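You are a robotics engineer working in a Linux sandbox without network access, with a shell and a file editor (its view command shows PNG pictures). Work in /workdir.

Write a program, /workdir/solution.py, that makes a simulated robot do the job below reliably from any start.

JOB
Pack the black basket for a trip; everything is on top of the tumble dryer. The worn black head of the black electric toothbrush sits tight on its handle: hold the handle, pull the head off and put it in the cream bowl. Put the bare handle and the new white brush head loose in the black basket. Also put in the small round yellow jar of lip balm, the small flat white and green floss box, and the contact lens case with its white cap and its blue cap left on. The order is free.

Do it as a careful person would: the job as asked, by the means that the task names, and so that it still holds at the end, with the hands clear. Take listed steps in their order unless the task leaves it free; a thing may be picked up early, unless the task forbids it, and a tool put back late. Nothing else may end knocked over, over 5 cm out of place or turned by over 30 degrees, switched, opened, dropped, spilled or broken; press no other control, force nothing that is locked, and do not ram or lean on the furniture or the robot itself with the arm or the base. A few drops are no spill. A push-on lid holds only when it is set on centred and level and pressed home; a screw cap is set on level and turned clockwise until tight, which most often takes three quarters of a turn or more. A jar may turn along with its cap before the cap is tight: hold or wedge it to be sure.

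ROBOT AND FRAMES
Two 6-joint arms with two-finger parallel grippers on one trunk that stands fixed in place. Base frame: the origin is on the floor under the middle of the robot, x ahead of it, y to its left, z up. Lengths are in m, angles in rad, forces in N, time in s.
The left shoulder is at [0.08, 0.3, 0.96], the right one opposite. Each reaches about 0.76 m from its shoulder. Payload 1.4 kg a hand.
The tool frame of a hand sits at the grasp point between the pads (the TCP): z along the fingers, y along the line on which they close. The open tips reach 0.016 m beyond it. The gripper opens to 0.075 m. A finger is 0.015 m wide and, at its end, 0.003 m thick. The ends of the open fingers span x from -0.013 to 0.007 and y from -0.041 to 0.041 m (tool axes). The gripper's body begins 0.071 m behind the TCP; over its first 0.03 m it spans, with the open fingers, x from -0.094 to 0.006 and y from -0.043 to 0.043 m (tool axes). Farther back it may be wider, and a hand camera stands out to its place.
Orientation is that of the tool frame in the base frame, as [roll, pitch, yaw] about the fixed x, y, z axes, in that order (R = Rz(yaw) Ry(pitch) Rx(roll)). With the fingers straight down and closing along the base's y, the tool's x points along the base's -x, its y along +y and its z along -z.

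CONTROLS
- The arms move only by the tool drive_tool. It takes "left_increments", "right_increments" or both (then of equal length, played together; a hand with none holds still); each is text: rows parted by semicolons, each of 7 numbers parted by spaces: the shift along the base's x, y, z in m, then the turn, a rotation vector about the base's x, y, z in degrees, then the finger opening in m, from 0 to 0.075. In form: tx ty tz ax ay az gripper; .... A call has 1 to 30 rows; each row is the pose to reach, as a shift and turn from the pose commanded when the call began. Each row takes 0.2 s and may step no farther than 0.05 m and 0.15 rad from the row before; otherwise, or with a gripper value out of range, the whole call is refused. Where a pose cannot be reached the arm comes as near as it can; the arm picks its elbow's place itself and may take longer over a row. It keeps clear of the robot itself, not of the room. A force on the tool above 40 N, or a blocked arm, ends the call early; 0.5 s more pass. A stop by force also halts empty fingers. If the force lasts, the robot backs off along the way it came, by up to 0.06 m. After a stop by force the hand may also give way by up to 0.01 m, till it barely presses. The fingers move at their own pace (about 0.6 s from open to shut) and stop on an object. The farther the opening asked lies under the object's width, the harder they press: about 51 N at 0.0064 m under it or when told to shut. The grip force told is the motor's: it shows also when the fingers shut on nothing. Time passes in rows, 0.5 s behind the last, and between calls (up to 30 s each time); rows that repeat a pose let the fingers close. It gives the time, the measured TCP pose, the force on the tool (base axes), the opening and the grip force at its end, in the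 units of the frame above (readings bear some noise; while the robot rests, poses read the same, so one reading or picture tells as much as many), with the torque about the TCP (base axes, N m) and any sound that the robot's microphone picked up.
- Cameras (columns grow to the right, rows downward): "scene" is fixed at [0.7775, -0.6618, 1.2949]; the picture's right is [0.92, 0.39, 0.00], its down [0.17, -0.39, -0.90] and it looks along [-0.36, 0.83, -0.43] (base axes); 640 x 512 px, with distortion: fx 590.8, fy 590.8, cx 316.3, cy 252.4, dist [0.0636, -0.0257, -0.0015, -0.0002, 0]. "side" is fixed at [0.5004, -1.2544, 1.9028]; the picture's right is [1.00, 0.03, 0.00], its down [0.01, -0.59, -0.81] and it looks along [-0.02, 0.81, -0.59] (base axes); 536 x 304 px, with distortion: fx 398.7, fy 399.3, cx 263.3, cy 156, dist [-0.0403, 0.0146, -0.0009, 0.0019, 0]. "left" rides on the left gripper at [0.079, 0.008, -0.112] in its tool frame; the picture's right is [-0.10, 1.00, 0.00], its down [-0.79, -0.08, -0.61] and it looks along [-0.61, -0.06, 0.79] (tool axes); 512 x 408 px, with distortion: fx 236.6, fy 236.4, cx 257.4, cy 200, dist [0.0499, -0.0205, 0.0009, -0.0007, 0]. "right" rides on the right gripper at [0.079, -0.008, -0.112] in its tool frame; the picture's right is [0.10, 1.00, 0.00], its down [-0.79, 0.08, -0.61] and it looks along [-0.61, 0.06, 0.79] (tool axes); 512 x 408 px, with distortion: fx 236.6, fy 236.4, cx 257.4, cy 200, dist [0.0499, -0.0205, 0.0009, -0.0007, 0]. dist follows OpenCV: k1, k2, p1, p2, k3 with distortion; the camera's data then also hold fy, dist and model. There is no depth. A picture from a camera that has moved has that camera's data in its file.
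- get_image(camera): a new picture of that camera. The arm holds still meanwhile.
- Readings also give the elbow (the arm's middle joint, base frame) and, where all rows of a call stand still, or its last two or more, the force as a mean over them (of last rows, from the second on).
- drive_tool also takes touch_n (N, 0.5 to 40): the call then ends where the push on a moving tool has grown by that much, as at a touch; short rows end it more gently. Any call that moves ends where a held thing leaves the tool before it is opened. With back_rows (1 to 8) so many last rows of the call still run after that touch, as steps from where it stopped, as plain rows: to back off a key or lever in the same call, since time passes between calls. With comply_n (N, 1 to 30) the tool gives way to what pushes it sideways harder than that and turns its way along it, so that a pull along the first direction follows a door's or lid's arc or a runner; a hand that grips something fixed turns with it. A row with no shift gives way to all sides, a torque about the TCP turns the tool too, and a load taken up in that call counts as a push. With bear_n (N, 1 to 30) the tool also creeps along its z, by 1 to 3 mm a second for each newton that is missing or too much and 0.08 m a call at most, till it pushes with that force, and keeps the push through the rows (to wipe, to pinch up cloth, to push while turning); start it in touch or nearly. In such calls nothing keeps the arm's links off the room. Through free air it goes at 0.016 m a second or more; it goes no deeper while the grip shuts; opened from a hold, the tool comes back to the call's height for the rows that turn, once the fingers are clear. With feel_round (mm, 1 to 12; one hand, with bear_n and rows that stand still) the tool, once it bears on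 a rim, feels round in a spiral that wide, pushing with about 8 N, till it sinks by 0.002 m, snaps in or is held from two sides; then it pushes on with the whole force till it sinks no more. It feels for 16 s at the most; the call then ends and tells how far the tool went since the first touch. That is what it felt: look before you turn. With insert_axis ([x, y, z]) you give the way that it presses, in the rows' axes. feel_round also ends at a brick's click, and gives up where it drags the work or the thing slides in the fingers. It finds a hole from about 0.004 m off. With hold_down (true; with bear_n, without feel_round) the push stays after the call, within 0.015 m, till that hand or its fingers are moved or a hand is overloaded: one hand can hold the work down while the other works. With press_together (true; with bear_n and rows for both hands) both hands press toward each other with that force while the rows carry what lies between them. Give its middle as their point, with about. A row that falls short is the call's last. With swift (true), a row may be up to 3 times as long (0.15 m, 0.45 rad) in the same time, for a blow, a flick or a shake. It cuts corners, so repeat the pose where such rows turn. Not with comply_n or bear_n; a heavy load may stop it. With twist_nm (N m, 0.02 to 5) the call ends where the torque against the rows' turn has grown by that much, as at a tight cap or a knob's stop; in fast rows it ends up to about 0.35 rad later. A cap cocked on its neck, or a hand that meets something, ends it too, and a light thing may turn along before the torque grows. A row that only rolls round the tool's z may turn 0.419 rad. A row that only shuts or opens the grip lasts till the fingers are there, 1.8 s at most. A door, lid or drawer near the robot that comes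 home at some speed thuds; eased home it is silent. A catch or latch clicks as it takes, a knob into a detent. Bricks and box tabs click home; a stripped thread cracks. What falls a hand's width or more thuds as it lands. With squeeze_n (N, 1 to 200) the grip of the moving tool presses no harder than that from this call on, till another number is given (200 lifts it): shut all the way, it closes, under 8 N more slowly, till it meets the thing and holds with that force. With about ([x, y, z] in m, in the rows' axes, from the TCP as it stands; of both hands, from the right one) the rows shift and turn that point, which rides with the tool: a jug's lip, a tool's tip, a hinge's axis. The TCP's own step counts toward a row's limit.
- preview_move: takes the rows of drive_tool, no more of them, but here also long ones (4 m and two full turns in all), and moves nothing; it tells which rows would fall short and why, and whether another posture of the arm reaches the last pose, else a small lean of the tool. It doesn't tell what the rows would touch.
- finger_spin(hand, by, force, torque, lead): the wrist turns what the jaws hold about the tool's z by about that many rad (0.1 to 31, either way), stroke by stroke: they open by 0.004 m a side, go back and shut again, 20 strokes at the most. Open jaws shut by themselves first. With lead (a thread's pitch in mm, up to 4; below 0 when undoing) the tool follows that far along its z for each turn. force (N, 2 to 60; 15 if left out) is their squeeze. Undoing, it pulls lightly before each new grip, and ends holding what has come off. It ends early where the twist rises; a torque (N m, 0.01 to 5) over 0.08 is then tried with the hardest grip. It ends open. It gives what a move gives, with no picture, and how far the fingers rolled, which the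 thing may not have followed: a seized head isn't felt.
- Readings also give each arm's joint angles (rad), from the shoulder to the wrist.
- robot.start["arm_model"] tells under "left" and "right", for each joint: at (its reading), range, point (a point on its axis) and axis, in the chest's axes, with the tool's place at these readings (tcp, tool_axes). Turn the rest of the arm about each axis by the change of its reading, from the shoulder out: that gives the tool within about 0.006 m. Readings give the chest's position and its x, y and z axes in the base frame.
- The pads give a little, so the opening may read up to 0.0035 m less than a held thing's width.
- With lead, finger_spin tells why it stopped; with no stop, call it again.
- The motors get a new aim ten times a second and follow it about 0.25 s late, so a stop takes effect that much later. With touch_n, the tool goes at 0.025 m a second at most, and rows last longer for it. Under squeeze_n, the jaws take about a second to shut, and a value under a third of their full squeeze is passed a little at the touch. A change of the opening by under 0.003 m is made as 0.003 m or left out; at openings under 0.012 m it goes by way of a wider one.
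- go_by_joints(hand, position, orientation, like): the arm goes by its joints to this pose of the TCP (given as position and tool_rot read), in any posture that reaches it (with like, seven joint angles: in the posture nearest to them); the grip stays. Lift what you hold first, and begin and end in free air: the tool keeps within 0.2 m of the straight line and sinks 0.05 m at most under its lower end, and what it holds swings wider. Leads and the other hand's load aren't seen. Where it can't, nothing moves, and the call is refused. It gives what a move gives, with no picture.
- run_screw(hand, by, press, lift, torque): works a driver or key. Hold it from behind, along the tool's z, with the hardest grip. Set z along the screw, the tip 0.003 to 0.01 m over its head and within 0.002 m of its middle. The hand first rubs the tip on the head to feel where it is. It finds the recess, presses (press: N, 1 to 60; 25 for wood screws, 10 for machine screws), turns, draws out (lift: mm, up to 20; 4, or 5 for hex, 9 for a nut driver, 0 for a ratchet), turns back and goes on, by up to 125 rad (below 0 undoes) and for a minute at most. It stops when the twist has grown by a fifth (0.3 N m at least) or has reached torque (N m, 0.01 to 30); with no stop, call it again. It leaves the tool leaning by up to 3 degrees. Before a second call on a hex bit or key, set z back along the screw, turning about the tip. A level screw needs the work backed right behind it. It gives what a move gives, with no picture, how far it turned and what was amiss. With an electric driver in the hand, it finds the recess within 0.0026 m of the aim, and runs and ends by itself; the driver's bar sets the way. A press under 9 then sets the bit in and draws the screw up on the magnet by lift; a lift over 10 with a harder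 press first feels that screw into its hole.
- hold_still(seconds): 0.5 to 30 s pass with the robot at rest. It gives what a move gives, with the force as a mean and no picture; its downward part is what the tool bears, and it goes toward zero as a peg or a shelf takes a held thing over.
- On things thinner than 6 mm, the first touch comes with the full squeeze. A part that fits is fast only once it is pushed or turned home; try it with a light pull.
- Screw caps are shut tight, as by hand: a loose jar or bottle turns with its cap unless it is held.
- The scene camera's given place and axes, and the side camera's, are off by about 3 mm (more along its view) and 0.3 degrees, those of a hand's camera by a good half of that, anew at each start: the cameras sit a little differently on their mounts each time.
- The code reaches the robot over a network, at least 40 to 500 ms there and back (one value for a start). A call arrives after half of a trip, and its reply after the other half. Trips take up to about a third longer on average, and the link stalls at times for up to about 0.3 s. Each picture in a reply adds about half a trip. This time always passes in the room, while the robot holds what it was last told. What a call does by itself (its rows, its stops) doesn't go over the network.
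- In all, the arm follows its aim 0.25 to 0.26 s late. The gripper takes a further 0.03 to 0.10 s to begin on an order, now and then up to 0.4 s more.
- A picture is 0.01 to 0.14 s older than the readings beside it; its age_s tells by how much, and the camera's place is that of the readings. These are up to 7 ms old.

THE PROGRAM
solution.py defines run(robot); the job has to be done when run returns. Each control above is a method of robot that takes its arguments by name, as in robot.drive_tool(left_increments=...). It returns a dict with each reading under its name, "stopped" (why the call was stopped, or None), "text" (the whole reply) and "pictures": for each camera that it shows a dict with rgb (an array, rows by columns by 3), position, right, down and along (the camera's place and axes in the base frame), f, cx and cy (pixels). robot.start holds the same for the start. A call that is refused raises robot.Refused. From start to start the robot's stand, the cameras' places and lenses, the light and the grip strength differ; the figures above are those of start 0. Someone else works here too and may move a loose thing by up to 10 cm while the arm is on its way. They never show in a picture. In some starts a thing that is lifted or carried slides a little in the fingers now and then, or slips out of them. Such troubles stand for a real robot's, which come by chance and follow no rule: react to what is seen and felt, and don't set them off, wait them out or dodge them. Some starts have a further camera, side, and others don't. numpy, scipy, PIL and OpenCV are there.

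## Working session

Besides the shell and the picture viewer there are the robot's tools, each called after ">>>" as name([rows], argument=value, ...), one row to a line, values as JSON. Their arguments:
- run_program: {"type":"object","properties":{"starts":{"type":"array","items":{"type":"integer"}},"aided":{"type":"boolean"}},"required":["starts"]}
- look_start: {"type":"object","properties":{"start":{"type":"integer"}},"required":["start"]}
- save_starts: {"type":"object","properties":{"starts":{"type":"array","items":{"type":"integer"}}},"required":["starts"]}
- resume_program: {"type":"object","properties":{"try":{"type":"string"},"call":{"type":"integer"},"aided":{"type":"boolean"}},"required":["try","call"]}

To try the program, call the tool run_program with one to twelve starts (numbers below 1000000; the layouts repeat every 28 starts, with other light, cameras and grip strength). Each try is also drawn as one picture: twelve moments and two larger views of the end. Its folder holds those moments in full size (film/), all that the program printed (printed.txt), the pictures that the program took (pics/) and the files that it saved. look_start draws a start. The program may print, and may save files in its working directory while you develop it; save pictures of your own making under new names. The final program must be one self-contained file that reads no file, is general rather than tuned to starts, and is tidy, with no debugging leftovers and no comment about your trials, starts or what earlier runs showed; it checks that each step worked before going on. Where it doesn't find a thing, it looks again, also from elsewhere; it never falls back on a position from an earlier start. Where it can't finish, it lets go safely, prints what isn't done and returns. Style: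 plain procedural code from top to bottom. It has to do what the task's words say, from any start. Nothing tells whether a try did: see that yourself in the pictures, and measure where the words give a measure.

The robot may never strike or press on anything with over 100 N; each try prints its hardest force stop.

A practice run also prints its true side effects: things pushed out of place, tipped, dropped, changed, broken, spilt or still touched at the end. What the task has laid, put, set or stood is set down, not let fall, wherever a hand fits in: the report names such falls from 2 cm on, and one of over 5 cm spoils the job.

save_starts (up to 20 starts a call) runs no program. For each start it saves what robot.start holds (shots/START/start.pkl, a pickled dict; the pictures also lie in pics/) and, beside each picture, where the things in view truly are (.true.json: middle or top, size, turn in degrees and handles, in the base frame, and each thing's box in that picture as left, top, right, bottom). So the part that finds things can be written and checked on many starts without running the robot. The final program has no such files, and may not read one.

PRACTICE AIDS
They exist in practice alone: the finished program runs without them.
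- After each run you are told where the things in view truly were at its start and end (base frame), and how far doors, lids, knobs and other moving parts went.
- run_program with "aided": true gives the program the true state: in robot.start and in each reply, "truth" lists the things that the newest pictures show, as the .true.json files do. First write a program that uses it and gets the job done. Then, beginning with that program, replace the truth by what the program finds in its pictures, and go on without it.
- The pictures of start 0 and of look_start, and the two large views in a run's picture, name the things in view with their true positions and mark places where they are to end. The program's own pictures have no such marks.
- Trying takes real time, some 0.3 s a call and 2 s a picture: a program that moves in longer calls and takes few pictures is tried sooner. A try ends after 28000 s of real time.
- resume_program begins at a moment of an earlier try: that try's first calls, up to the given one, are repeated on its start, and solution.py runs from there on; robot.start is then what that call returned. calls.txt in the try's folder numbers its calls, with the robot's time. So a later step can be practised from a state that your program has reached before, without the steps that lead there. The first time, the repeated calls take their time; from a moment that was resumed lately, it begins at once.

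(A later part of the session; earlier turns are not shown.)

```bash
cd /workdir; cat src/5_task.py
```

```text
# ---------------------------------------------------------------- looking about

# x, y, z, yaw and pitch of the left hand; the right hand takes their mirror images.
VIEWPOINTS = [(0.33, 0.27, 1.04, -15, 33), (0.42, 0.22, 1.01, -45, 28), (0.44, 0.24, 1.0, 0, 35),
              (0.35, 0.12, 1.04, -10, 18), (0.36, 0.30, 1.0, 5, 10), (0.5, 0.16, 1.0, -20, 38),
              (0.3, 0.1, 1.02, -30, 5)]
PARKING = (0.33, 0.36, 1.02, 0, 15)


def mirrored(hand, x, y, z, yaw, pitch):
    side = 1 if hand == "left" else -1
    return shift(x, side * y, z) @ pointing(side * yaw * DEG, pitch * DEG)


def view_onto(hand, pose):
    """A pose from which the hand's camera looks steeply at this place."""
    way = bearing(hand, pose)
    return shift(*pose[:2, 3], top() + 0.145) @ turn("z", way) @ shift(-0.085) @ pointing(0.0, 12 * DEG)


def park(hand):
    """Takes an empty hand out of the other one's way."""
    goal = mirrored(hand, *PARKING)
    if not holds(hand) and np.linalg.norm(difference(tool_pose(hand), goal)[:3]) > 0.04:
        travel(hand, goal)


def look(hand, sought=()):
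    """Takes a picture and brings the places of the things in it up to date."""
    view = make_view(hand, state["robot"].get_image(camera=hand)["pictures"][hand])
    if sight_basket(view):
        view["seen"].append("basket")
    for name in state["resting"]:
        known = state["places"].get(name)
        share = 0 if known is None else in_sight(view, name, known)
        pose = spot(view, name, known) if share > 0.3 else None
        if pose is None and (known is None or name in sought or share > 0.9):
            pose = spot(view, name)
        if pose is not None:
            state["places"][name] = pose
            view["seen"].append(name)
    log("look", hand, errors(view))  #D
    return view


def search(name, hands, viewpoints=VIEWPOINTS):
    """Looks for a thing, first where it was last; tells whether it showed on the top."""
    last = state["places"].get(name, state["lost"].get(name))
    hands = sorted(hands, key=lambda hand: 0 if last is None else np.abs(bearing(hand, last)))
    tour = [(hand, mirrored(hand, *viewpoint)) for hand in hands for viewpoint in viewpoints]
    if last is not None:
        tour.insert(0, (hands[0], view_onto(hands[0], last)))
    for hand, viewpoint in tour:
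        park(other_hand(hand))
        if not holds(hand):
            state["gaps"][hand] = FULL_OPEN
        travel(hand, viewpoint)
        view = look(hand, [name])
        if name in view["seen"]:
            return True
        if name in state["lost"] and shows_inside(view, name):
            state["resting"].remove(name)
            state["packed"][name] = shift(*GOALS[name][1:], FLOOR)
            return False
    return False


def empty_hands():
    return [hand for hand in HANDS if not holds(hand)]


def holder_of(name):
    return next((hand for hand in HANDS if holds(hand) and state["held"][hand][0] == name), None)


def find(name):
    return name in state["places"] or search(name, empty_hands())


def look_round():
    for hand in HANDS:
        for viewpoint in VIEWPOINTS[:3]:
            travel(hand, mirrored(hand, *viewpoint))
            look(hand)
        park(hand)


def survey():
    """Finds the things on the top, and with the basket the errors of both arms; tells whether the basket showed."""
    play({hand: between(state["commanded"][hand], shift(0, 0, 0.1) @ state["commanded"][hand], ROW_STEP)
          for hand in HANDS})
    look_round()
    if not find("basket"):
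        return False
    for name in state["resting"]:
        if name != "mug":
            find(name)
    points = np.concatenate([moved(pose, thing_points(name))[:, :2] for name, pose in state["places"].items()])
    state["known top"] = points.min(0), points.max(0)
    return True


def has_moved(name, earlier):
    """Whether a thing's place is now clearly another one; a round thing keeps its earlier heading."""
    if not THINGS[name]["period"]:
        state["places"][name] = on_top(*state["places"][name][:2, 3], heading(earlier))
    return np.abs(difference(earlier, state["places"][name]) / np.repeat([0.013, 0.17], 3)).max() > 1


# ---------------------------------------------------------------- taking and setting down

def grip(hand, name, path, width):
    """Brings the open fingers along a path, down to the top, and shuts them; tells whether they have the thing."""
    clear = approach(hand, path[:-1])
    slack = max(pressing(hand), 0) if clear else 0
    if clear:
        approach(hand, [shift(0, 0, -0.004) @ path[-1]])
    height = lowest(tool_pose(hand), finger_tips(finger_gap(hand)))
    log("down", clear, height, "miss", difference(tool_pose(hand), path[-1])[:3], state["reading"][hand + "_contact_force"], "press", pressing(hand))  #D
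    nudge(hand, np.r_[0, 0, max(pressing(hand) - slack, 0) + 0.001, 0, 0, 0])
    if height < 0.004 + THINGS[name]["size"][3] / 4:
        peek(hand)  #D
        set_gap(hand, 0, squeeze_n=200 if name in ("toothbrush", "handle") else 20)
        state["widths"][hand] = finger_gap(hand)
        log("gap", finger_gap(hand), state["reading"][hand + "_finger_force"])  #D
        if abs(finger_gap(hand) - width) < 0.007:
            return True
    back_off(hand, open_for(width))
    return False


def back_off(hand, gap):
    """Opens the fingers and draws them back from what lies between them."""
    set_gap(hand, gap)
    nudge(hand, np.r_[-0.05 * tool_pose(hand)[:3, 2] + [0, 0, 0.01], 0, 0, 0], 0.012)


def close_on(hand, name, grasp, width, confirmed):
    """Goes over a resting thing, looks at it again and grips it; tells whether the fingers have it.

    Unless its place is confirmed in another way, a thing that does not show is left to be searched for.
    """
    place = state["places"][name]
    log("grasp", name, hand, place @ grasp)  #D
    state["gaps"][hand] = open_for(width)
    if not travel(hand, hover_over(place @ grasp)):
        return False
    if name not in look(hand, [name])["seen"] and not confirmed:
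        state["lost"][name] = state["places"].pop(name)
        return False
    if has_moved(name, place):
        return False
    return grip(hand, name, [state["places"][name] @ grasp @ shift(0, 0, back) for back in (-0.03, -0.012, 0)], width)


def in_hand(hand, name, place):
    """The pose, in the tool's frame, of a thing that lay at this place when the fingers shut on it."""
    tool = shift(0, 0, -lowest(tool_pose(hand), finger_tips(finger_gap(hand)))) @ tool_pose(hand)
    pose = inv(tool) @ place
    along = inv(pose)[0, 3] if THINGS[name]["size"][0] > 0.03 else 0
    pose[1, 3] -= moved(pose, np.array([[along, 0, middle_of(name)[2]]]))[0, 1]
    return pose


def note_load(hand, name):
    state["resting"].remove(name)
    state["held"][hand] = (name, in_hand(hand, name, state["places"].pop(name)))


def draw_clear(hand, name):
    """Slides a gripped thing sideways to where it has more room, and lets go of it."""
    place = state["places"][name]
    asides = span(-0.07, 0.07, 0.01)
    options = place @ shift(0, asides)
    merits = room_to_roll(name, options, obstacles(name)) - 0.05 * np.abs(asides)
    state["places"][name] = options[merits.argmax()]
    start, change = tool_pose(hand), state["places"][name][:3, 3] - place[:3, 3]
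    approach(hand, [shift(*step) @ start for step in (0.3 * change + [0, 0, 0.004], change + [0, 0, 0.004], change)])
    back_off(hand, finger_gap(hand) + 0.026)


def pick(name):
    """Takes a thing from the top with the hand that suits it best; gives that hand, or None.

    A long thing that has rolled against something is first drawn clear by one end.
    """
    missed_at = None
    for _ in range(6):
        if not find(name):
            break
        confirmed = missed_at is not None and not has_moved(name, missed_at)
        plan = best_grasp(name, [(hand, option) for hand in empty_hands() for option in grips_for(hand, name)])
        ends = THINGS[name].get("ends", []) if plan[0] < CRAMPED else []
        by_end = best_grasp(name, [(hand, option) for hand in empty_hands() for option in ends])
        cramped = by_end[0] > plan[0] + 0.03
        merit, grasp, width, hand = by_end if cramped else plan
        log("pick", name, plan[0], by_end[0])  #D
        if merit < HOPELESS:
            break
        park(other_hand(hand))
        gripped = close_on(hand, name, grasp, width, confirmed)
        missed_at = None if name in state["places"] else state["lost"][name]
        if gripped and cramped:
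            draw_clear(hand, name)
        elif gripped:
            note_load(hand, name)
            return hand
    return None


def set_down(hand, place):
    """Lays the hand's load on the top at this place, still between the fingers; tells whether it got there."""
    name, pose = state["held"][hand]
    goal = place @ inv(pose)
    if not travel(hand, shift(0, 0, 0.025) @ goal):
        return False
    approach(hand, [shift(0, 0, 0.01) @ goal, goal, shift(0, 0, -0.003) @ goal])
    log("set down", name, inv(state["places"]["basket"]) @ place, difference(tool_pose(hand), goal)[:3], pressing(hand))  #D
    if not holds(hand):
        return False
    nudge(hand, difference(state["commanded"][hand], read_pose(hand)))
    peek(hand)  #D
    place = tool_pose(hand) @ state["held"].pop(hand)[1]
    state["places"][name] = on_top(*place[:2, 3], heading(place))
    state["resting"].append(name)
    return True


def shift_grip(hand, name, grasp, width):
    """Takes a new grip on a thing just set down; the fingers stay at its sides, so that it cannot roll away."""
    set_gap(hand, finger_gap(hand) + 0.016)
    start, goal = tool_pose(hand), state["places"][name] @ grasp
    path = [shift(0, 0, 0.005) @ displaced(start, share * difference(start, goal)) for share in (0.3, 1)]
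    return grip(hand, name, path + [goal], width)


def put_away(hand):
    """Sets the hand's load down in its vessel."""
    if not holds(hand):
        return
    name = state["held"][hand][0]
    vessel = GOALS[name][0]
    confirmed = False
    park(other_hand(hand))
    for _ in range(5):
        if not holds(hand):
            return
        way = plan_placing(hand, vessel)
        place = state["places"][vessel]
        if not travel(hand, place @ way[0]):
            continue
        if vessel not in look(hand, [vessel])["seen"] and not confirmed:
            log("NOVESSEL")  #D
            confirmed = search(vessel, [hand])
            continue
        if has_moved(vessel, place):
            continue
        path = state["places"][vessel] @ way
        approach(hand, [*path, path[-1]])
        log("placed", pressing(hand) < BLOCKED, inv(state["places"][vessel]) @ tool_pose(hand), "miss", difference(tool_pose(hand), path[-1])[:3], state["reading"][hand + "_contact_force"], pressing(hand))  #D
        peek(hand)  #D
        if holds(hand) and lowest(tool_pose(hand), load_points(hand)) < 0.046:
            nudge(hand, np.r_[0, 0, max(pressing(hand) - 0.004, 0), 0, 0, 0])
            pose = inv(state["places"][vessel]) @ tool_pose(hand) @ state["held"].pop(hand)[1]
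            set_gap(hand, release_gap(hand))
            state["packed"][name] = settled(name, pose)
        approach(hand, [pose for pose in path[::-1] if pose[2, 3] > tool_pose(hand)[2, 3] + 0.005])
        peek(hand)  #D


def let_go(hand):
    """Lays a load that cannot be put away on a free part of the top, and draws the hand away."""
    if not holds(hand):
        return
    if not set_down(hand, plan_rest(hand)) and holds(hand):
        height = lowest(tool_pose(hand), load_points(hand))
        approach(hand, between(tool_pose(hand), shift(0, 0, -height) @ tool_pose(hand), 0.015))
        note_loss(hand)
    back_off(hand, FULL_OPEN)


def pack(name):
    """Brings a thing into its vessel, also after it has slipped or been moved."""
    for _ in range(5):
        hand = None if name in state["packed"] else holder_of(name) or pick(name)
        if hand is None:
            return
        put_away(hand)
        let_go(hand)


# ---------------------------------------------------------------- the toothbrush

def between_fingers(pose):
    """The toothbrush's pose in the tool's frame, once the fingers have centred it and lined it up."""
    middle = middle_of("toothbrush")
    x, _, z = moved(pose, middle[None])[0]
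    lean = np.arctan2(-pose[2, 0], pose[0, 0])
    return shift(x, 0, z) @ turn("y", lean) @ turn("x", np.pi * (pose[0, 0] > 0)) @ shift(*-middle)


def hand_over(giver):
    """Passes the toothbrush to the other hand, so that it is never laid on the power button on its underside."""
    taker, pose = other_hand(giver), state["held"][giver][1]
    place, grasp = plan_handover(giver)
    state["gaps"][taker] = 0.06
    if not travel(giver, place @ inv(pose)) or not travel(taker, hover_over(tool_pose(giver) @ pose @ grasp)):
        return
    approach(taker, [tool_pose(giver) @ pose @ grasp @ shift(0, 0, back) for back in (-0.025, -0.008, 0)])
    peek(taker)  #D
    set_gap(taker, 0, squeeze_n=200)
    state["widths"][taker] = finger_gap(taker)
    log("handover gap", finger_gap(taker))  #D
    empty = taker
    if holds(giver) and abs(finger_gap(taker) - state["widths"][giver]) < 0.005:
        state["held"] = {taker: ("toothbrush", between_fingers(inv(tool_pose(taker)) @ tool_pose(giver) @ pose))}
        empty = giver
    back_off(empty, 0.055)
    park(empty)


def pull(shares):
    """Draws the two hands apart along the toothbrush that both grip; tells whether its head came off."""
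    place = state["places"]["toothbrush"]
    parts = {"left": ("worn head", place @ shift(HEAD_ON_HANDLE, 0, HANDLE_AXIS - HEAD_AXIS)),
             "right": ("handle", place)}
    poses = {hand: in_hand(hand, *parts[hand]) for hand in HANDS}
    before = dict(state["commanded"])
    play({hand: between(before[hand], shift(0, 0, 0.015) @ before[hand], 0.008) for hand in HANDS})
    start = strained = {hand: tool_pose(hand) for hand in HANDS}
    off = False
    for _ in range(14):
        if not off:
            strained = {hand: tool_pose(hand) for hand in HANDS}
        play({hand: between(pose, shift(*0.02 * shares[hand] * place[:3, 0]) @ pose, 0.005)
              for hand, pose in state["commanded"].items()})
        left, right = (difference(start[hand], tool_pose(hand))[:3] @ place[:3, 0] for hand in HANDS)
        gripping = all(finger_gap(hand) > 0.6 * state["widths"][hand] for hand in HANDS)
        off = off or "pop" in state["reading"]["text"] or (gripping and right - left > 0.06)
        log("pull", *[(inv(place)[:3, :3] @ difference(start[hand], tool_pose(hand)).reshape(2, 3).T).T.ravel().round(3) for hand in HANDS], *[finger_gap(hand) for hand in HANDS], "pop" in state["reading"]["text"])  #D
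        if not gripping or (off and right - left > 0.04):
            break
    if not off:
        play({hand: between(state["commanded"][hand], before[hand], 0.01) for hand in HANDS})
        return False
    del state["places"]["toothbrush"]
    state["resting"].remove("toothbrush")
    for hand in HANDS:
        give = difference(start[hand], strained[hand])[3:] @ start[hand][:3, 1]
        state["held"][hand] = (parts[hand][0], turn("y", -give) @ poses[hand])
    return True


def take_apart():
    """Holds the toothbrush's handle and pulls its head off; tells whether the head came off."""
    turned = False
    for _ in range(4):
        giver = pick("toothbrush")
        if giver is None:
            return False
        for _ in range(2):
            if not turned and holds(giver):
                hand_over(giver)
                turned = holds(other_hand(giver))
        carrier = holder_of("toothbrush")
        if carrier is None:
            continue
        place, grasps, shares = plan_pull(carrier)
        if not set_down(carrier, place):
            let_go(carrier)
            continue
        if not shift_grip(carrier, "toothbrush", grasps[carrier], PULL_GRIPS[carrier][3]):
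            continue
        helper = other_hand(carrier)
        if any(close_on(helper, "toothbrush", grasps[helper], PULL_GRIPS[helper][3], True) for _ in range(3)):
            if pull(shares):
                return True
            back_off(helper, open_for(PULL_GRIPS[helper][3]))
        back_off(carrier, FULL_OPEN)
    return False


def level_handle():
    """The pull turns the handle between the fingers; a new grip on the top makes it level again."""
    if holds("right") and set_down("right", plan_rest("right")):
        option = THINGS["handle"]["grips"][0]
        if shift_grip("right", "handle", plan_grasp("right", "handle", option)[1], option[3]):
            note_load("right", "handle")


# ---------------------------------------------------------------- the job

def check_packed():
    """Looks over the top again and packs what still shows there, also from close by."""
    names = [name for name in GOALS if name in state["packed"] or name in state["lost"] and name in state["resting"]]
    state["resting"] += [name for name in names if name not in state["resting"]]
    look_round()
    state["resting"] = [name for name in state["resting"] if name in state["places"]]
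    for name in names:
        if name in state["places"] and search(name, empty_hands(), []):
            log("STILL OUT", name, state["places"][name])  #D
            state["packed"].pop(name, None)
            pack(name)


def do_job():
    if not survey():
        return
    for name in ("floss", "lip balm", "lens case", "new head"):
        pack(name)
    if find("bowl") and take_apart():
        put_away("left")
        let_go("left")
        park("left")
        level_handle()
        pack("handle")
        pack("worn head")
    check_packed()


def clear_hands():
    for hand in HANDS:
        let_go(hand)
        park(hand)


def run(robot):
    begin(robot)
    for stage in (do_job, clear_hands):
        try:
            stage()
        except robot.Refused as refusal:
            print("A call was refused:", refusal)
    for name, (vessel, _, _) in GOALS.items():
        if name not in state["packed"]:
            print(f"Not done: the {name} is not known to be in the {vessel}.")
    log("packed", list(state["packed"]))  #D
```

```bash
cd /workdir; cat src/1_geometry.py
```

```text
"""Pack the black basket and put the toothbrush's worn head in the cream bowl.

Things are found by fitting their outlines to the hand cameras' pictures. The
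basket's outline also tells how far each arm's joints lie from their readings.
Poses are 4 x 4 matrices in the base frame; lengths are in m, angles in rad.
"""
import cv2
import numpy as np
from scipy.spatial import cKDTree
from scipy.spatial.transform import Rotation

HANDS = ("left", "right")
DEG = np.pi / 180
JOINTS = [0, 1, 3, 4, 5, 6]
APPLIANCE_HEIGHT = 0.85
WORK_X = (0.28, 0.82)
WORK_Y = (-0.42, 0.50)
FULL_OPEN = 0.075
ROW_STEP = 0.025
LONG_STEP = 0.045
ROW_TURN = 0.12
FAR = 0.03
WALL = 0.003
FLOOR = 0.003
BLOCKED = 0.02
PULL = 0.16
CRAMPED = -0.09
HOPELESS = -0.3

# Where each thing goes, and the x and y aimed at in that vessel.
GOALS = {"floss": ("basket", -0.04, 0), "lip balm": ("basket", 0.058, 0.015), "lens case": ("basket", 0.01, 0),
         "new head": ("basket", -0.02, 0.022), "worn head": ("bowl", 0, 0), "handle": ("basket", 0, -0.012)}
COLOURED = ("floss", "lip balm", "lens case")

state = {}


# ---------------------------------------------------------------- geometry

def shift(x=0.0, y=0.0, z=0.0):
    x, y, z = np.broadcast_arrays(x, y, z)
    pose = np.tile(np.eye(4), x.shape + (1, 1))
    pose[..., :3, 3] = np.stack([x, y, z], -1)
    return pose


def turn(axis, angle):
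    angle = np.asarray(angle, float)
    i, j = {"x": (1, 2), "y": (2, 0), "z": (0, 1)}[axis]
    pose = np.tile(np.eye(4), angle.shape + (1, 1))
    pose[..., i, i] = pose[..., j, j] = np.cos(angle)
    pose[..., j, i] = np.sin(angle)
    pose[..., i, j] = -np.sin(angle)
    return pose


def twist(values):
    """The pose for a shift and a rotation vector."""
    values = np.asarray(values, float)
    pose = shift(values[..., 0], values[..., 1], values[..., 2])
    spins = Rotation.from_rotvec(values[..., 3:6].reshape(-1, 3).copy())
    pose[..., :3, :3] = spins.as_matrix().reshape(values.shape[:-1] + (3, 3))
    return pose


def difference(start, end):
    """Shift and rotation vector, in base axes, from one pose to another."""
    spin = Rotation.from_matrix(end[:3, :3] @ start[:3, :3].T).as_rotvec()
    return np.r_[end[:3, 3] - start[:3, 3], spin]


def displaced(pose, values):
    """The pose shifted, and turned about its own origin, in base axes."""
    result = twist(values) @ pose
    result[..., :3, 3] = pose[..., :3, 3] + np.asarray(values)[..., :3]
    return result


def inv(pose):
    return np.linalg.inv(pose)


def moved(pose, points):
    return points @ np.swapaxes(pose[..., :3, :3], -1, -2) + pose[..., None, :3, 3]


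def heading(pose):
    return np.arctan2(pose[..., 1, 0], pose[..., 0, 0])


def pointing(yaw, pitch, roll=0.0):
    """Fingers down, leaning ahead by pitch, rolled sideways, then turned by yaw."""
    return turn("z", yaw) @ turn("x", roll) @ turn("y", np.pi - np.asarray(pitch))


def combinations(*ranges):
    return [axis.ravel() for axis in np.meshgrid(*ranges, indexing="ij")]


def span(low, high, step):
    return np.arange(low, high + step / 2, step)


# ---------------------------------------------------------------- the things

def slab(half_length, half_width, corner, z, x=0.0):
    """Points round a level rectangle with rounded corners."""
    points = []
    for quarter, (sx, sy) in enumerate([(1, 1), (-1, 1), (-1, -1), (1, -1)]):
        for angle in (quarter + np.linspace(0, 1, 7)) * np.pi / 2:
            points.append([x + sx * (half_length - corner) + corner * np.cos(angle),
                           sy * (half_width - corner) + corner * np.sin(angle), z])
    return np.array(points)


def upright(profile, x=0.0):
    """Points of a round upright body, from pairs of height and radius."""
    return np.concatenate([slab(radius, radius, radius, z, x) for z, radius in profile])


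def lying(profile, z, x=0.0):
    """Points of a round body that lies along x, from pairs of place and radius."""
    return upright(profile)[:, [2, 0, 1]] + [x, 0, z]


def patch(start, end, half_width, z):
    """A grid of points on a level rectangle."""
    return np.transpose(combinations(np.linspace(start, end, 8), np.linspace(-half_width, half_width, 9), [z]))


def in_layers(lower, upper, count):
    return np.concatenate([lower + share * (upper - lower) for share in np.linspace(0, 1, count)])


HANDLE_AXIS = 0.015
HEAD_AXIS = 0.006
HEAD_ON_HANDLE = -0.116
HANDLE = [(-0.075, 0.0056), (-0.0706, 0.0118), (-0.045, 0.0137), (-0.01, 0.0135), (0.02, 0.0131),
          (0.0724, 0.012), (0.0754, 0.009)]
STEM = [(-0.029, 0.0031), (-0.005, 0.0041), (0.018, 0.005), (0.041, 0.006)]
TIP = [(-0.040, 0.002), (-0.038, 0.0047), (-0.034, 0.006), (-0.030, 0.0047), (-0.028, 0.002)]

# parts: convex bodies with their colours; anchor: a point in the part that the colour mark
# picks out; size: half length, half width, corner radius, height, taper; period: the turn
# after which the thing looks the same; grips: place along x, the hand's yaw and its
# leeway in degrees, the width between the fingers and the best pitch in degrees; ends: grips
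# by which a long thing can be drawn away from a wall; signs: patches that have to show a mark
# on a least share of their points; least: the least share of each colour's outline on edges.
THINGS = {
    "basket": dict(
        parts=[("black", in_layers(slab(0.0847, 0.040, 0.003, 0), slab(0.0943, 0.049, 0.005, 0.09), 2))],
        mark="jet", anchor=(0, 0, 0.045), size=(0.0945, 0.0495, 0.006, 0.09, 0.0095), period=180),
    "bowl": dict(
        parts=[("cream", upright([(0, 0.032), (0.022, 0.0423), (0.046, 0.0478)]))],
        signs=[("cream", patch(-0.025, 0.025, 0.025, 0.046), 0.65)], least=[0.6],
        mark="cream", anchor=(0, 0, 0.03), size=(0.048, 0.048, 0.048, 0.046, 0.014), period=0),
    "mug": dict(
        parts=[("teal", upright([(0, 0.0302), (0.096, 0.0338)]))],
        mark="teal", anchor=(0, 0, 0.05), size=(0.036, 0.036, 0.036, 0.097, 0), period=0),
    "lip balm": dict(
        parts=[("yellow", upright([(0.001, 0.0175), (0.026, 0.0175)]))],
        mark="yellow", anchor=(0, 0, 0.014), size=(0.018, 0.018, 0.018, 0.026, 0), period=0,
        grips=[(0.0, 0, 180, 0.036, 25)]),
    "lens case": dict(
        parts=[("blue", upright([(0.005, 0.015), (0.016, 0.015)], 0.016)),
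               ("white", upright([(0.011, 0.015), (0.016, 0.015)], -0.016))],
        least=[0.65, 0.5], mark="blue", anchor=(0.016, 0, 0.014), size=(0.031, 0.015, 0.015, 0.016, 0), period=360,
        grips=[(0.0, 0, 0, 0.028, 20), (0.0, 180, 0, 0.028, 20)]),
    "floss": dict(
        parts=[("green", np.concatenate([slab(0.004, 0.0205, 0.002, 0.0145, 0.0195),
                                         slab(0.002, 0.021, 0.002, 0.003, 0.023)])),
               ("white", slab(0.0195, 0.0195, 0.004, 0.015, -0.004))],
        signs=[("print", patch(0.003, 0.010, 0.012, 0.016), 0.0)], least=[0.65, 0.0],
        mark="green", anchor=(0.021, 0, 0.014), size=(0.025, 0.021, 0.004, 0.016, 0), period=360,
        grips=[(-0.005, 0, 0, 0.042, 20), (0.0, 180, 0, 0.042, 20),
               (0.0, 90, 0, 0.05, 20), (0.0, -90, 0, 0.05, 20)]),
    "new head": dict(
        parts=[("white", lying([(place, radius - 0.001) for place, radius in STEM], HEAD_AXIS + 0.001, -0.005))],
        signs=[("mint", patch(-0.041, -0.027, 0.012, HEAD_AXIS), 0.06),
               ("pale", patch(-0.03, 0.025, 0.011, HEAD_AXIS), 0.8)], least=[0.68],
        mark="mint", anchor=(-0.034, 0, HEAD_AXIS), size=(0.041, 0.008, 0.006, 0.013, 0), period=360,
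        grips=[(0.008, 0, 0, 0.0095, 20), (0.008, 180, 0, 0.0095, 20)]),
    "worn head": dict(
        parts=[("black", lying(STEM, HEAD_AXIS)), ("black", lying(TIP, HEAD_AXIS))],
        signs=[("mint", patch(-0.044, -0.024, 0.018, HEAD_AXIS), 0.02),
               ("light", patch(0.05, 0.062, 0.003, HEAD_AXIS), 0.3)],
        mark="mint", anchor=(-0.034, 0, HEAD_AXIS), size=(0.041, 0.008, 0.006, 0.013, 0), period=360,
        grips=[(0.008, 0, 0, 0.0095, 20), (0.008, 180, 0, 0.0095, 20)]),
    "handle": dict(
        parts=[("black", lying(HANDLE, HANDLE_AXIS))],
        signs=[("jet", patch(-0.055, 0.055, 0.007, HANDLE_AXIS), 0.15)]
        + [("light", patch(side * 0.095, side * 0.115, 0.009, HANDLE_AXIS), 0.6) for side in (-1, 1)],
        mark="black", anchor=(0, 0, HANDLE_AXIS), size=(0.076, 0.014, 0.006, 0.028, 0), period=360,
        grips=[(0.005, 180, 0, 0.027, 20), (-0.005, 0, 0, 0.027, 20)],
        ends=[(along, way, 0, 0.026, 20) for along in (-0.06, 0.062) for way in (0, 180)]),
    "toothbrush": dict(
        parts=[("black", lying(HANDLE, HANDLE_AXIS)),
               ("dark", lying(STEM, HANDLE_AXIS, HEAD_ON_HANDLE)),
               ("dark", lying(TIP, HANDLE_AXIS, HEAD_ON_HANDLE))],
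        signs=[("jet", patch(-0.055, 0.055, 0.007, HANDLE_AXIS), 0.15)],
        mark="black", anchor=(-0.04, 0, HANDLE_AXIS), size=(0.117, 0.014, 0.006, 0.028, 0), middle=-0.041,
        period=360, grips=[(-0.045, 0, 0, 0.027, 32), (0.014, 180, 0, 0.027, 32)],
        ends=[(along, way, 0, width, 20) for along, width in ((-0.135, 0.007), (-0.11, 0.01), (0.062, 0.025))
              for way in (0, 180)]),
}
# For the pull, the left hand has the toothbrush's head and the right hand its handle.
PULL_GRIPS = {"left": (-0.106, 0, 0, 0.01, 33), "right": (0.005, 180, 0, 0.027, 28)}


# ---------------------------------------------------------------- the arms

def forward(hand, angles):
    """The tool's pose at these joint angles."""
    model = state["arms"][hand]
    pose = state["chest"]
    for joint, angle in zip(JOINTS, np.moveaxis(angles, -1, 0)):
        axis, point = np.array(model["axis"][joint]), np.array(model["point"][joint])
        spin = np.multiply.outer(angle - model["at"][joint], np.r_[0, 0, 0, axis / np.linalg.norm(axis)])
        pose = pose @ twist(spin + np.r_[point, 0, 0, 0]) @ shift(*-point)
    tool = shift(*model["tcp"])
    tool[:3, :3] = Rotation.from_matrix(np.transpose(model["tool_axes"])).as_matrix()
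    return pose @ tool


def posture(hand, poses):
    """Heading, shoulder, elbow and wrist angles of the linkage, and its stretch (1 is straight)."""
    model = state["arms"][hand]
    point, axis = np.array(model["point"]), np.array(model["axis"])
    upper, fore = np.linalg.norm(point[3] - point[1]), np.linalg.norm(point[4] - point[3])
    crossing = point[6] + axis[6] * ((point[5] - point[6]) @ axis[6])
    local = inv(state["chest"]) @ poses
    wrist = moved(local, (np.array(model["tool_axes"]) @ (crossing - model["tcp"]))[None])[..., 0, :]
    yaw = np.arctan2(wrist[..., 1] - point[0, 1], wrist[..., 0] - point[0, 0])
    axes = turn("z", -yaw) @ local
    lean = np.arctan2(axes[..., 0, 2], -axes[..., 2, 2])
    side = np.arcsin(np.clip(axes[..., 1, 2], -1, 1))
    rest = turn("x", -side) @ turn("y", lean) @ axes
    roll = np.arctan2(-rest[..., 0, 1], rest[..., 1, 1])
    link = np.linalg.norm(crossing - point[4])
    out = (np.linalg.norm(wrist[..., :2] - point[0, :2], axis=-1)
           - np.linalg.norm(point[1, :2] - point[0, :2]) - link * np.sin(lean))
    up = wrist[..., 2] - point[1, 2] + link * np.cos(lean)
    reach = np.hypot(out, up)
    elbow = np.arccos(np.clip((reach ** 2 - upper ** 2 - fore ** 2) / (2 * upper * fore), -1, 1))
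    shoulder = np.arctan2(out, up) - np.arctan2(fore * np.sin(elbow), upper + fore * np.cos(elbow))
    angles = np.stack([yaw, shoulder, elbow, np.pi - lean - shoulder - elbow, side, roll], -1)
    return angles, reach / (upper + fore)


def inverse(hand, poses):
    """Joint angles for tool poses, and how much room the arm has left there (below 0: none)."""
    model = state["arms"][hand]
    axis, limits = np.array(model["axis"]), np.array(model["range"])[JOINTS]
    home = np.array(model["at"])[JOINTS]
    signs = np.sign([axis[0, 2], axis[1, 1], axis[3, 1], axis[4, 1], axis[5, 0], axis[6, 2]])
    linkage, stretch = posture(hand, poses)
    angles = home + signs * (linkage - posture(hand, forward(hand, home))[0])
    read = angles - joint_errors(hand)
    room = np.minimum(read - limits[:, 0], limits[:, 1] - read).min(-1) - 0.06
    return angles, np.minimum(room, (0.982 - stretch) * 5)


def arm_slice(hand):
    return slice(0, 6) if hand == "left" else slice(6, 12)


def joint_errors(hand):
    return state["estimate"][arm_slice(hand)]


def read_pose(hand):
    pose = shift(*state["reading"][hand + "_position"])
    pose[:3, :3] = Rotation.from_euler("xyz", state["reading"][hand + "_tool_rot"]).as_matrix()
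    return pose


def read_angles(hand):
    return np.array(state["reading"][hand + "_joint angles"])[JOINTS]


def correction(hand, angles, errors):
    """Takes a pose that rides on the hand from where it is read to where it is."""
    return forward(hand, angles + errors) @ inv(forward(hand, angles))


def tool_pose(hand):
    return correction(hand, read_angles(hand), joint_errors(hand)) @ read_pose(hand)


def finger_gap(hand):
    return state["reading"][hand + "_finger_gap"]


def top():
    """Height of the dryer's top."""
    return state["estimate"][12]


def on_top(x, y, yaw):
    return shift(x, y, top()) @ turn("z", yaw)


def begin(robot):
    """Sets up what is known at the start.

    The estimate holds six joint errors for each arm, the top's height and the basket's x, y and yaw.
    """
    start = robot.start
    chest = shift(*start["chest position"])
    chest[:3, :3] = np.transpose(start["chest axes"])
    state.clear()
    state.update(robot=robot, reading=start, arms=start["arm_model"], chest=chest,
                 estimate=np.r_[np.zeros(12), APPLIANCE_HEIGHT, 0, 0, 0],
                 spread=np.diag(np.r_[np.zeros(12), 0.004, 1, 1, 1] ** 2),
                 places={}, held={}, packed={}, commanded={}, gaps={}, widths={}, lost={},
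                 resting=["mug", "bowl", "lip balm", "floss", "lens case", "toothbrush", "new head"])
    for hand in HANDS:
        angles = read_angles(hand)
        tool = forward(hand, angles)
        lever = np.transpose([difference(tool, forward(hand, angles + 1e-4 * unit))[:3] / 1e-4
                              for unit in np.eye(6)])
        certainty = np.eye(6) / (3.5 * DEG) ** 2 + lever.T @ lever / 0.004 ** 2
        state["spread"][arm_slice(hand), arm_slice(hand)] = inv(certainty)
        state["commanded"][hand] = read_pose(hand)
        state["gaps"][hand] = FULL_OPEN
```

```bash
cd /workdir; cat src/3_motion.py
```

```text
# ---------------------------------------------------------------- keeping clear

def shell(layers, spacing):
    """Points on a body whose layers are given as z, lowest x, highest x, lowest y and highest y."""
    points = []
    for lower, upper in zip(layers, layers[1:]):
        for z, x0, x1, y0, y1 in np.linspace(lower, upper, int((lower[0] - upper[0]) / spacing) + 2):
            corners = np.array([(x0, y0, z), (x1, y0, z), (x1, y1, z), (x0, y1, z), (x0, y0, z)])
            for start, end in zip(corners, corners[1:]):
                points.append(np.linspace(start, end, int(np.linalg.norm(end - start) / spacing) + 1, endpoint=False))
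    return np.unique(np.concatenate(points).round(5), axis=0)


FINGER = shell([(0.016, -0.008, 0.007, 0, 0.003), (-0.05, -0.07, 0.008, 0, 0.025),
                (-0.071, -0.08, 0.008, 0, 0.025)], 0.011)
HOUSING = np.concatenate([
    shell([(-0.071, -0.094, 0.006, -0.043, 0.043), (-0.1, -0.094, 0.006, -0.043, 0.043)], 0.016),
    shell([(-0.13, -0.11, 0.0, -0.05, 0.05), (-0.23, -0.11, 0.0, -0.05, 0.05)], 0.04),
    shell([(-0.105, 0.0, 0.06, -0.008, 0.008), (-0.12, 0.0, 0.06, -0.008, 0.008)], 0.017),
    shell([(-0.098, 0.06, 0.1, -0.022, 0.022), (-0.135, 0.06, 0.1, -0.022, 0.022)], 0.015)])


def hand_points(gap):
    finger = FINGER + [0, gap / 2, 0]
    return np.concatenate([finger, finger * [1, -1, 1], HOUSING])


def thing_points(name):
    """Points on the box round a thing, with its rounded corners."""
    length, width, corner, height, _ = THINGS[name]["size"]
    ring = slab(length, width, corner, 0, THINGS[name].get("middle", 0))[::3]
    ring = np.concatenate([np.linspace(start, end, int(np.linalg.norm(end - start) / 0.015) + 1, endpoint=False)
                           for start, end in zip(ring, np.roll(ring, -1, 0))])
    return np.concatenate([ring, ring + [0, 0, height]])


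def distance_to(name, pose, points, kind="solid"):
    """How far points are from a thing: as a "solid", from a "hollow" vessel's walls or from their "inside" alone."""
    length, width, corner, height, taper = THINGS[name]["size"]
    x, y, z = np.moveaxis(moved(inv(pose).astype(np.float32), points), -1, 0)
    x, y = np.abs(x - THINGS[name].get("middle", 0)) - length + corner, np.abs(y) - width + corner
    side = np.hypot(np.maximum(x, 0), np.maximum(y, 0)) + np.minimum(np.maximum(x, y), 0) - corner
    if taper:
        inner = -side - WALL - taper * np.clip(1 - z / height, 0, 1)
        side = dict(solid=side - 0.004, hollow=np.maximum(side - 0.004, inner), inside=inner)[kind]
    return np.hypot(np.maximum(side, 0), np.maximum(z - height, 0)) + np.minimum(np.maximum(side, z - height), 0)


def clearance(poses, points, things, kind="solid"):
    """For each pose, how far the points that ride on it stay from these things (FAR at the most)."""
    cloud = moved(poses.astype(np.float32), points.astype(np.float32))
    least = np.full(cloud.shape[:-1], FAR, np.float32)
    for name, pose in things.items():
        box = moved(pose, thing_points(name))
        low, high = box.min(0) - FAR, box.max(0) + FAR
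        near = cloud[..., 2] < high[2]
        for axis in (0, 1):
            near &= (cloud[..., axis] > low[axis]) & (cloud[..., axis] < high[axis])
        least[near] = np.minimum(least[near], distance_to(name, pose, cloud[near], kind))
    return least.min(-1)


def apart(poses, points, others):
    """For each pose, how far the points that ride on it stay from other points (2 FAR at the most)."""
    return np.minimum(cKDTree(others).query(moved(poses, points), distance_upper_bound=2 * FAR)[0].min(-1), 2 * FAR)


def lowest(poses, points):
    """For each pose, how high the lowest of its points is over the top."""
    return (poses[..., 2, :3] @ points.T).min(-1) + poses[..., 2, 3] - top()


def over_top(points):
    """How far points lie inside the part of the top that things were seen to stand on."""
    near, far = state["known top"]
    return np.minimum(points[..., :2] - near, far - points[..., :2]).min(-1)


def drop_margin(name, points):
    """How far a carried thing at these points is from falling where it could not be fetched back."""
    inside = over_top(points) + 0.015
    if name not in ("worn head", "toothbrush"):
        return inside
    local = np.abs(moved(inv(state["places"]["basket"]), points))[..., :2]
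    return np.minimum(inside, (local - THINGS["basket"]["size"][:2]).max(-1) - 0.01)


def obstacles(*apart_from):
    return {name: pose for name, pose in state["places"].items() if name not in apart_from}


def load_points(hand):
    """Points of what the hand holds, in the tool's frame."""
    if hand not in state["held"]:
        return np.zeros((0, 3))
    name, pose = state["held"][hand]
    return moved(pose, thing_points(name))


def other_hand(hand):
    return HANDS[hand == "left"]


def body_of(hand):
    """Points of a hand and its load, where they are now."""
    return moved(tool_pose(hand), np.concatenate([hand_points(finger_gap(hand)), load_points(hand)]))


def best_of(merit, low, high, count=300, rounds=7):
    """The values between low and high with the highest merit, and that merit, by ever closer sampling."""
    random = np.random.default_rng(0)
    low, high = np.array(low, float), np.array(high, float)
    values = random.uniform(low, high, (6 * count, len(low)))
    merits = merit(*values.T)
    for width in 0.16 * 0.68 ** np.arange(rounds):
        kept = np.argsort(-merits)[:count // 15]
        fresh = values[random.choice(kept, count)] + width * (high - low) * random.normal(size=(count, len(low)))
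        fresh = np.clip(fresh, low, high)
        values, merits = np.concatenate([values[kept], fresh]), np.r_[merits[kept], merit(*fresh.T)]
    return values[merits.argmax()], merits.max()


def shortfall(value, wanted):
    return np.maximum(wanted - value, 0)


# ---------------------------------------------------------------- moving

def bearing(hand, poses):
    """The direction from the shoulder to these poses."""
    shoulder = moved(state["chest"], np.array(state["arms"][hand]["point"][:1]))[0]
    return np.arctan2(poses[..., 1, 3] - shoulder[1], poses[..., 0, 3] - shoulder[0])


def leaned_out(hand, poses, angles):
    """The poses with the fingers turned away from the shoulder by these angles."""
    way = bearing(hand, poses)
    zero = np.zeros(np.broadcast(way, angles).shape)
    return displaced(poses, np.stack([zero, zero, zero, angles * np.sin(way), -angles * np.cos(way), zero], -1))


def within_reach(hand, poses):
    """The poses, leaned out just as far as the arm needs it, and the room that it then has."""
    options = leaned_out(hand, poses[:, None], span(0, 50, 1.5) * DEG)
    room = inverse(hand, options)[1]
    choice = np.minimum(room, 0).argmax(1)
    return options[np.arange(len(poses)), choice], room[np.arange(len(poses)), choice]


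def between(start, end, step):
    """Poses from start (left out) to end, a row apart."""
    change = difference(start, end)
    count = int(max(np.linalg.norm(change[:3]) / step, np.linalg.norm(change[3:]) / ROW_TURN)) + 1
    return list(displaced(start, np.outer(np.arange(1, count + 1) / count, change)))


def as_read(hand, pose):
    """What the arm reads when its tool truly is at this pose."""
    return inv(correction(hand, inverse(hand, pose)[0] - joint_errors(hand), joint_errors(hand))) @ pose


def play(rows, **options):
    """Drives the hands through lists of commanded poses; tells whether they got to the end."""
    count = max(map(len, rows.values()))
    for first in range(0, count, 24):
        batch = {hand: [poses[min(row, len(poses) - 1)] for row in range(first, min(first + 24, count))]
                 for hand, poses in rows.items()}
        for hand, poses in batch.items():
            poses[:1] = between(state["commanded"][hand], poses[0], LONG_STEP)
            changes = [difference(state["commanded"][hand], pose) / np.repeat([1, DEG], 3) for pose in poses]
            options[hand + "_increments"] = "; ".join(
                " ".join(f"{value:.5f}" for value in (*change, state["gaps"][hand])) for change in changes)
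        state["reading"] = state["robot"].drive_tool(**options)
        stopped = bool(state["reading"]["stopped"])
        cut_short = stopped or "out of reach" in state["reading"]["text"]
        for hand, poses in batch.items():
            state["commanded"][hand] = read_pose(hand) if cut_short else poses[-1]
            miss = difference(state["commanded"][hand], poses[-1])
            stopped = stopped or np.linalg.norm(miss[:3]) > 0.025 or np.linalg.norm(miss[3:]) > 0.25
        if stopped:
            return False
    return True


def follow(hand, path, step=ROW_STEP, **options):
    """Moves a hand through true poses."""
    rows = [state["commanded"][hand]]
    for pose in path:
        rows += between(rows[-1], as_read(hand, pose), step)
    return play({hand: rows[1:]}, **options)


def nudge(hand, change, step=ROW_STEP, **options):
    """Shifts and turns the commanded pose of a hand."""
    start = state["commanded"][hand]
    return play({hand: between(start, displaced(start, change), step)}, **options)


def pressing(hand):
    """How far under the hand its command lies."""
    return read_pose(hand)[2, 3] - state["commanded"][hand][2, 3]


def approach(hand, path):
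    """Goes from pose to pose, making up for the soft joints each time; tells whether nothing was in the way."""
    for pose in path:
        miss = difference(read_pose(hand), as_read(hand, pose))
        if np.linalg.norm(miss[:3]) > 0.0015 and not (nudge(hand, miss, 0.012) and pressing(hand) < BLOCKED):
            return False
    return True


def set_gap(hand, gap, **options):
    state["gaps"][hand] = float(np.clip(gap, 0, FULL_OPEN))
    return play({hand: [state["commanded"][hand]] * 2}, **options)


def route(hand, goal):
    """The lowest and straightest way to the goal, up, across and down, that keeps clear; or else the clearest."""
    start = tool_pose(hand)
    ends = inverse(hand, np.array([start, goal]))[0]
    count = max(len(between(start, goal, ROW_STEP)) + 1, int(np.abs(ends[1] - ends[0]).max() / ROW_TURN) + 2)
    across = forward(hand, np.linspace(*ends, count))
    across[:, :3, 3] = np.linspace(start[:3, 3], goal[:3, 3], count)
    arc = np.sin(np.linspace(0, np.pi, count))
    load, others = load_points(hand), body_of(other_hand(hand))
    points = np.concatenate([hand_points(max(finger_gap(hand), state["gaps"][hand])), load])
    bends = span(-0.09, 0.09, 0.045) if len(load) else [0]
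    options = np.transpose(combinations(span(min(start[2, 3], goal[2, 3]), top() + 0.25, 0.015), bends, bends))
    best, best_margin = None, -np.inf
    for level, x, y in sorted(options, key=lambda option: option[0] + 0.6 * np.hypot(*option[1:])):
        raised = shift(x * arc, y * arc, shortfall(across[:, 2, 3], level)) @ across
        path = np.array([start] + between(start, raised[0], 0.02) + list(raised) + between(raised[-1], goal, 0.02))
        to_ends = np.linalg.norm(path[:, None, :2, 3] - [start[:2, 3], goal[:2, 3]], axis=-1)
        path, room = within_reach(hand, path)
        free = np.minimum(clearance(path, points, obstacles()), lowest(path, points) + 0.005)
        if len(load):
            free = np.minimum(free, drop_margin(state["held"][hand][0], moved(path, load).mean(1)) + 0.02)
        free = np.minimum(free, apart(path, points[::3], others) - 0.01)
        wanted = np.minimum(0.02, (free[[0, -1]] - 0.003 + 0.4 * to_ends).min(1))
        margin = min((free - wanted).min(), room.min() / 5 + 0.01)
        if margin > best_margin:
            best, best_margin = path[1:], margin
        if margin >= 0:
            break
    return best, best_margin


def note_loss(hand):
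    """From now on the hand's load counts as lying somewhere on the top."""
    name, pose = state["held"].pop(hand)
    state["resting"].append(name)
    state["lost"][name] = tool_pose(hand) @ pose
    log("LOST", name, tool_pose(hand))  #D


def holds(hand):
    """Whether the hand has a load that has not slipped out."""
    if hand in state["held"] and finger_gap(hand) < 0.6 * state["widths"][hand]:
        note_loss(hand)
    return hand in state["held"]


def travel(hand, goal):
    """Takes a hand to a pose in free air; tells whether it got there with all that it held.

    A hand that is held up on its way goes back to where it started.
    """
    loaded, start = holds(hand), tool_pose(hand)
    path, margin = route(hand, goal)
    log("travel", hand, len(path), "margin", margin, "top", path[:, 2, 3].max())  #D
    if margin < -0.02:
        return False
    arrived = follow(hand, path, LONG_STEP)
    if not arrived:
        set_gap(hand, state["gaps"][hand])
    if holds(hand) != loaded:
        return False
    if not arrived:
        reached = np.linalg.norm(path[:, :3, 3] - tool_pose(hand)[:3, 3], axis=1).argmin()
        follow(hand, [*path[:reached][::-1], start])
    return arrived
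```

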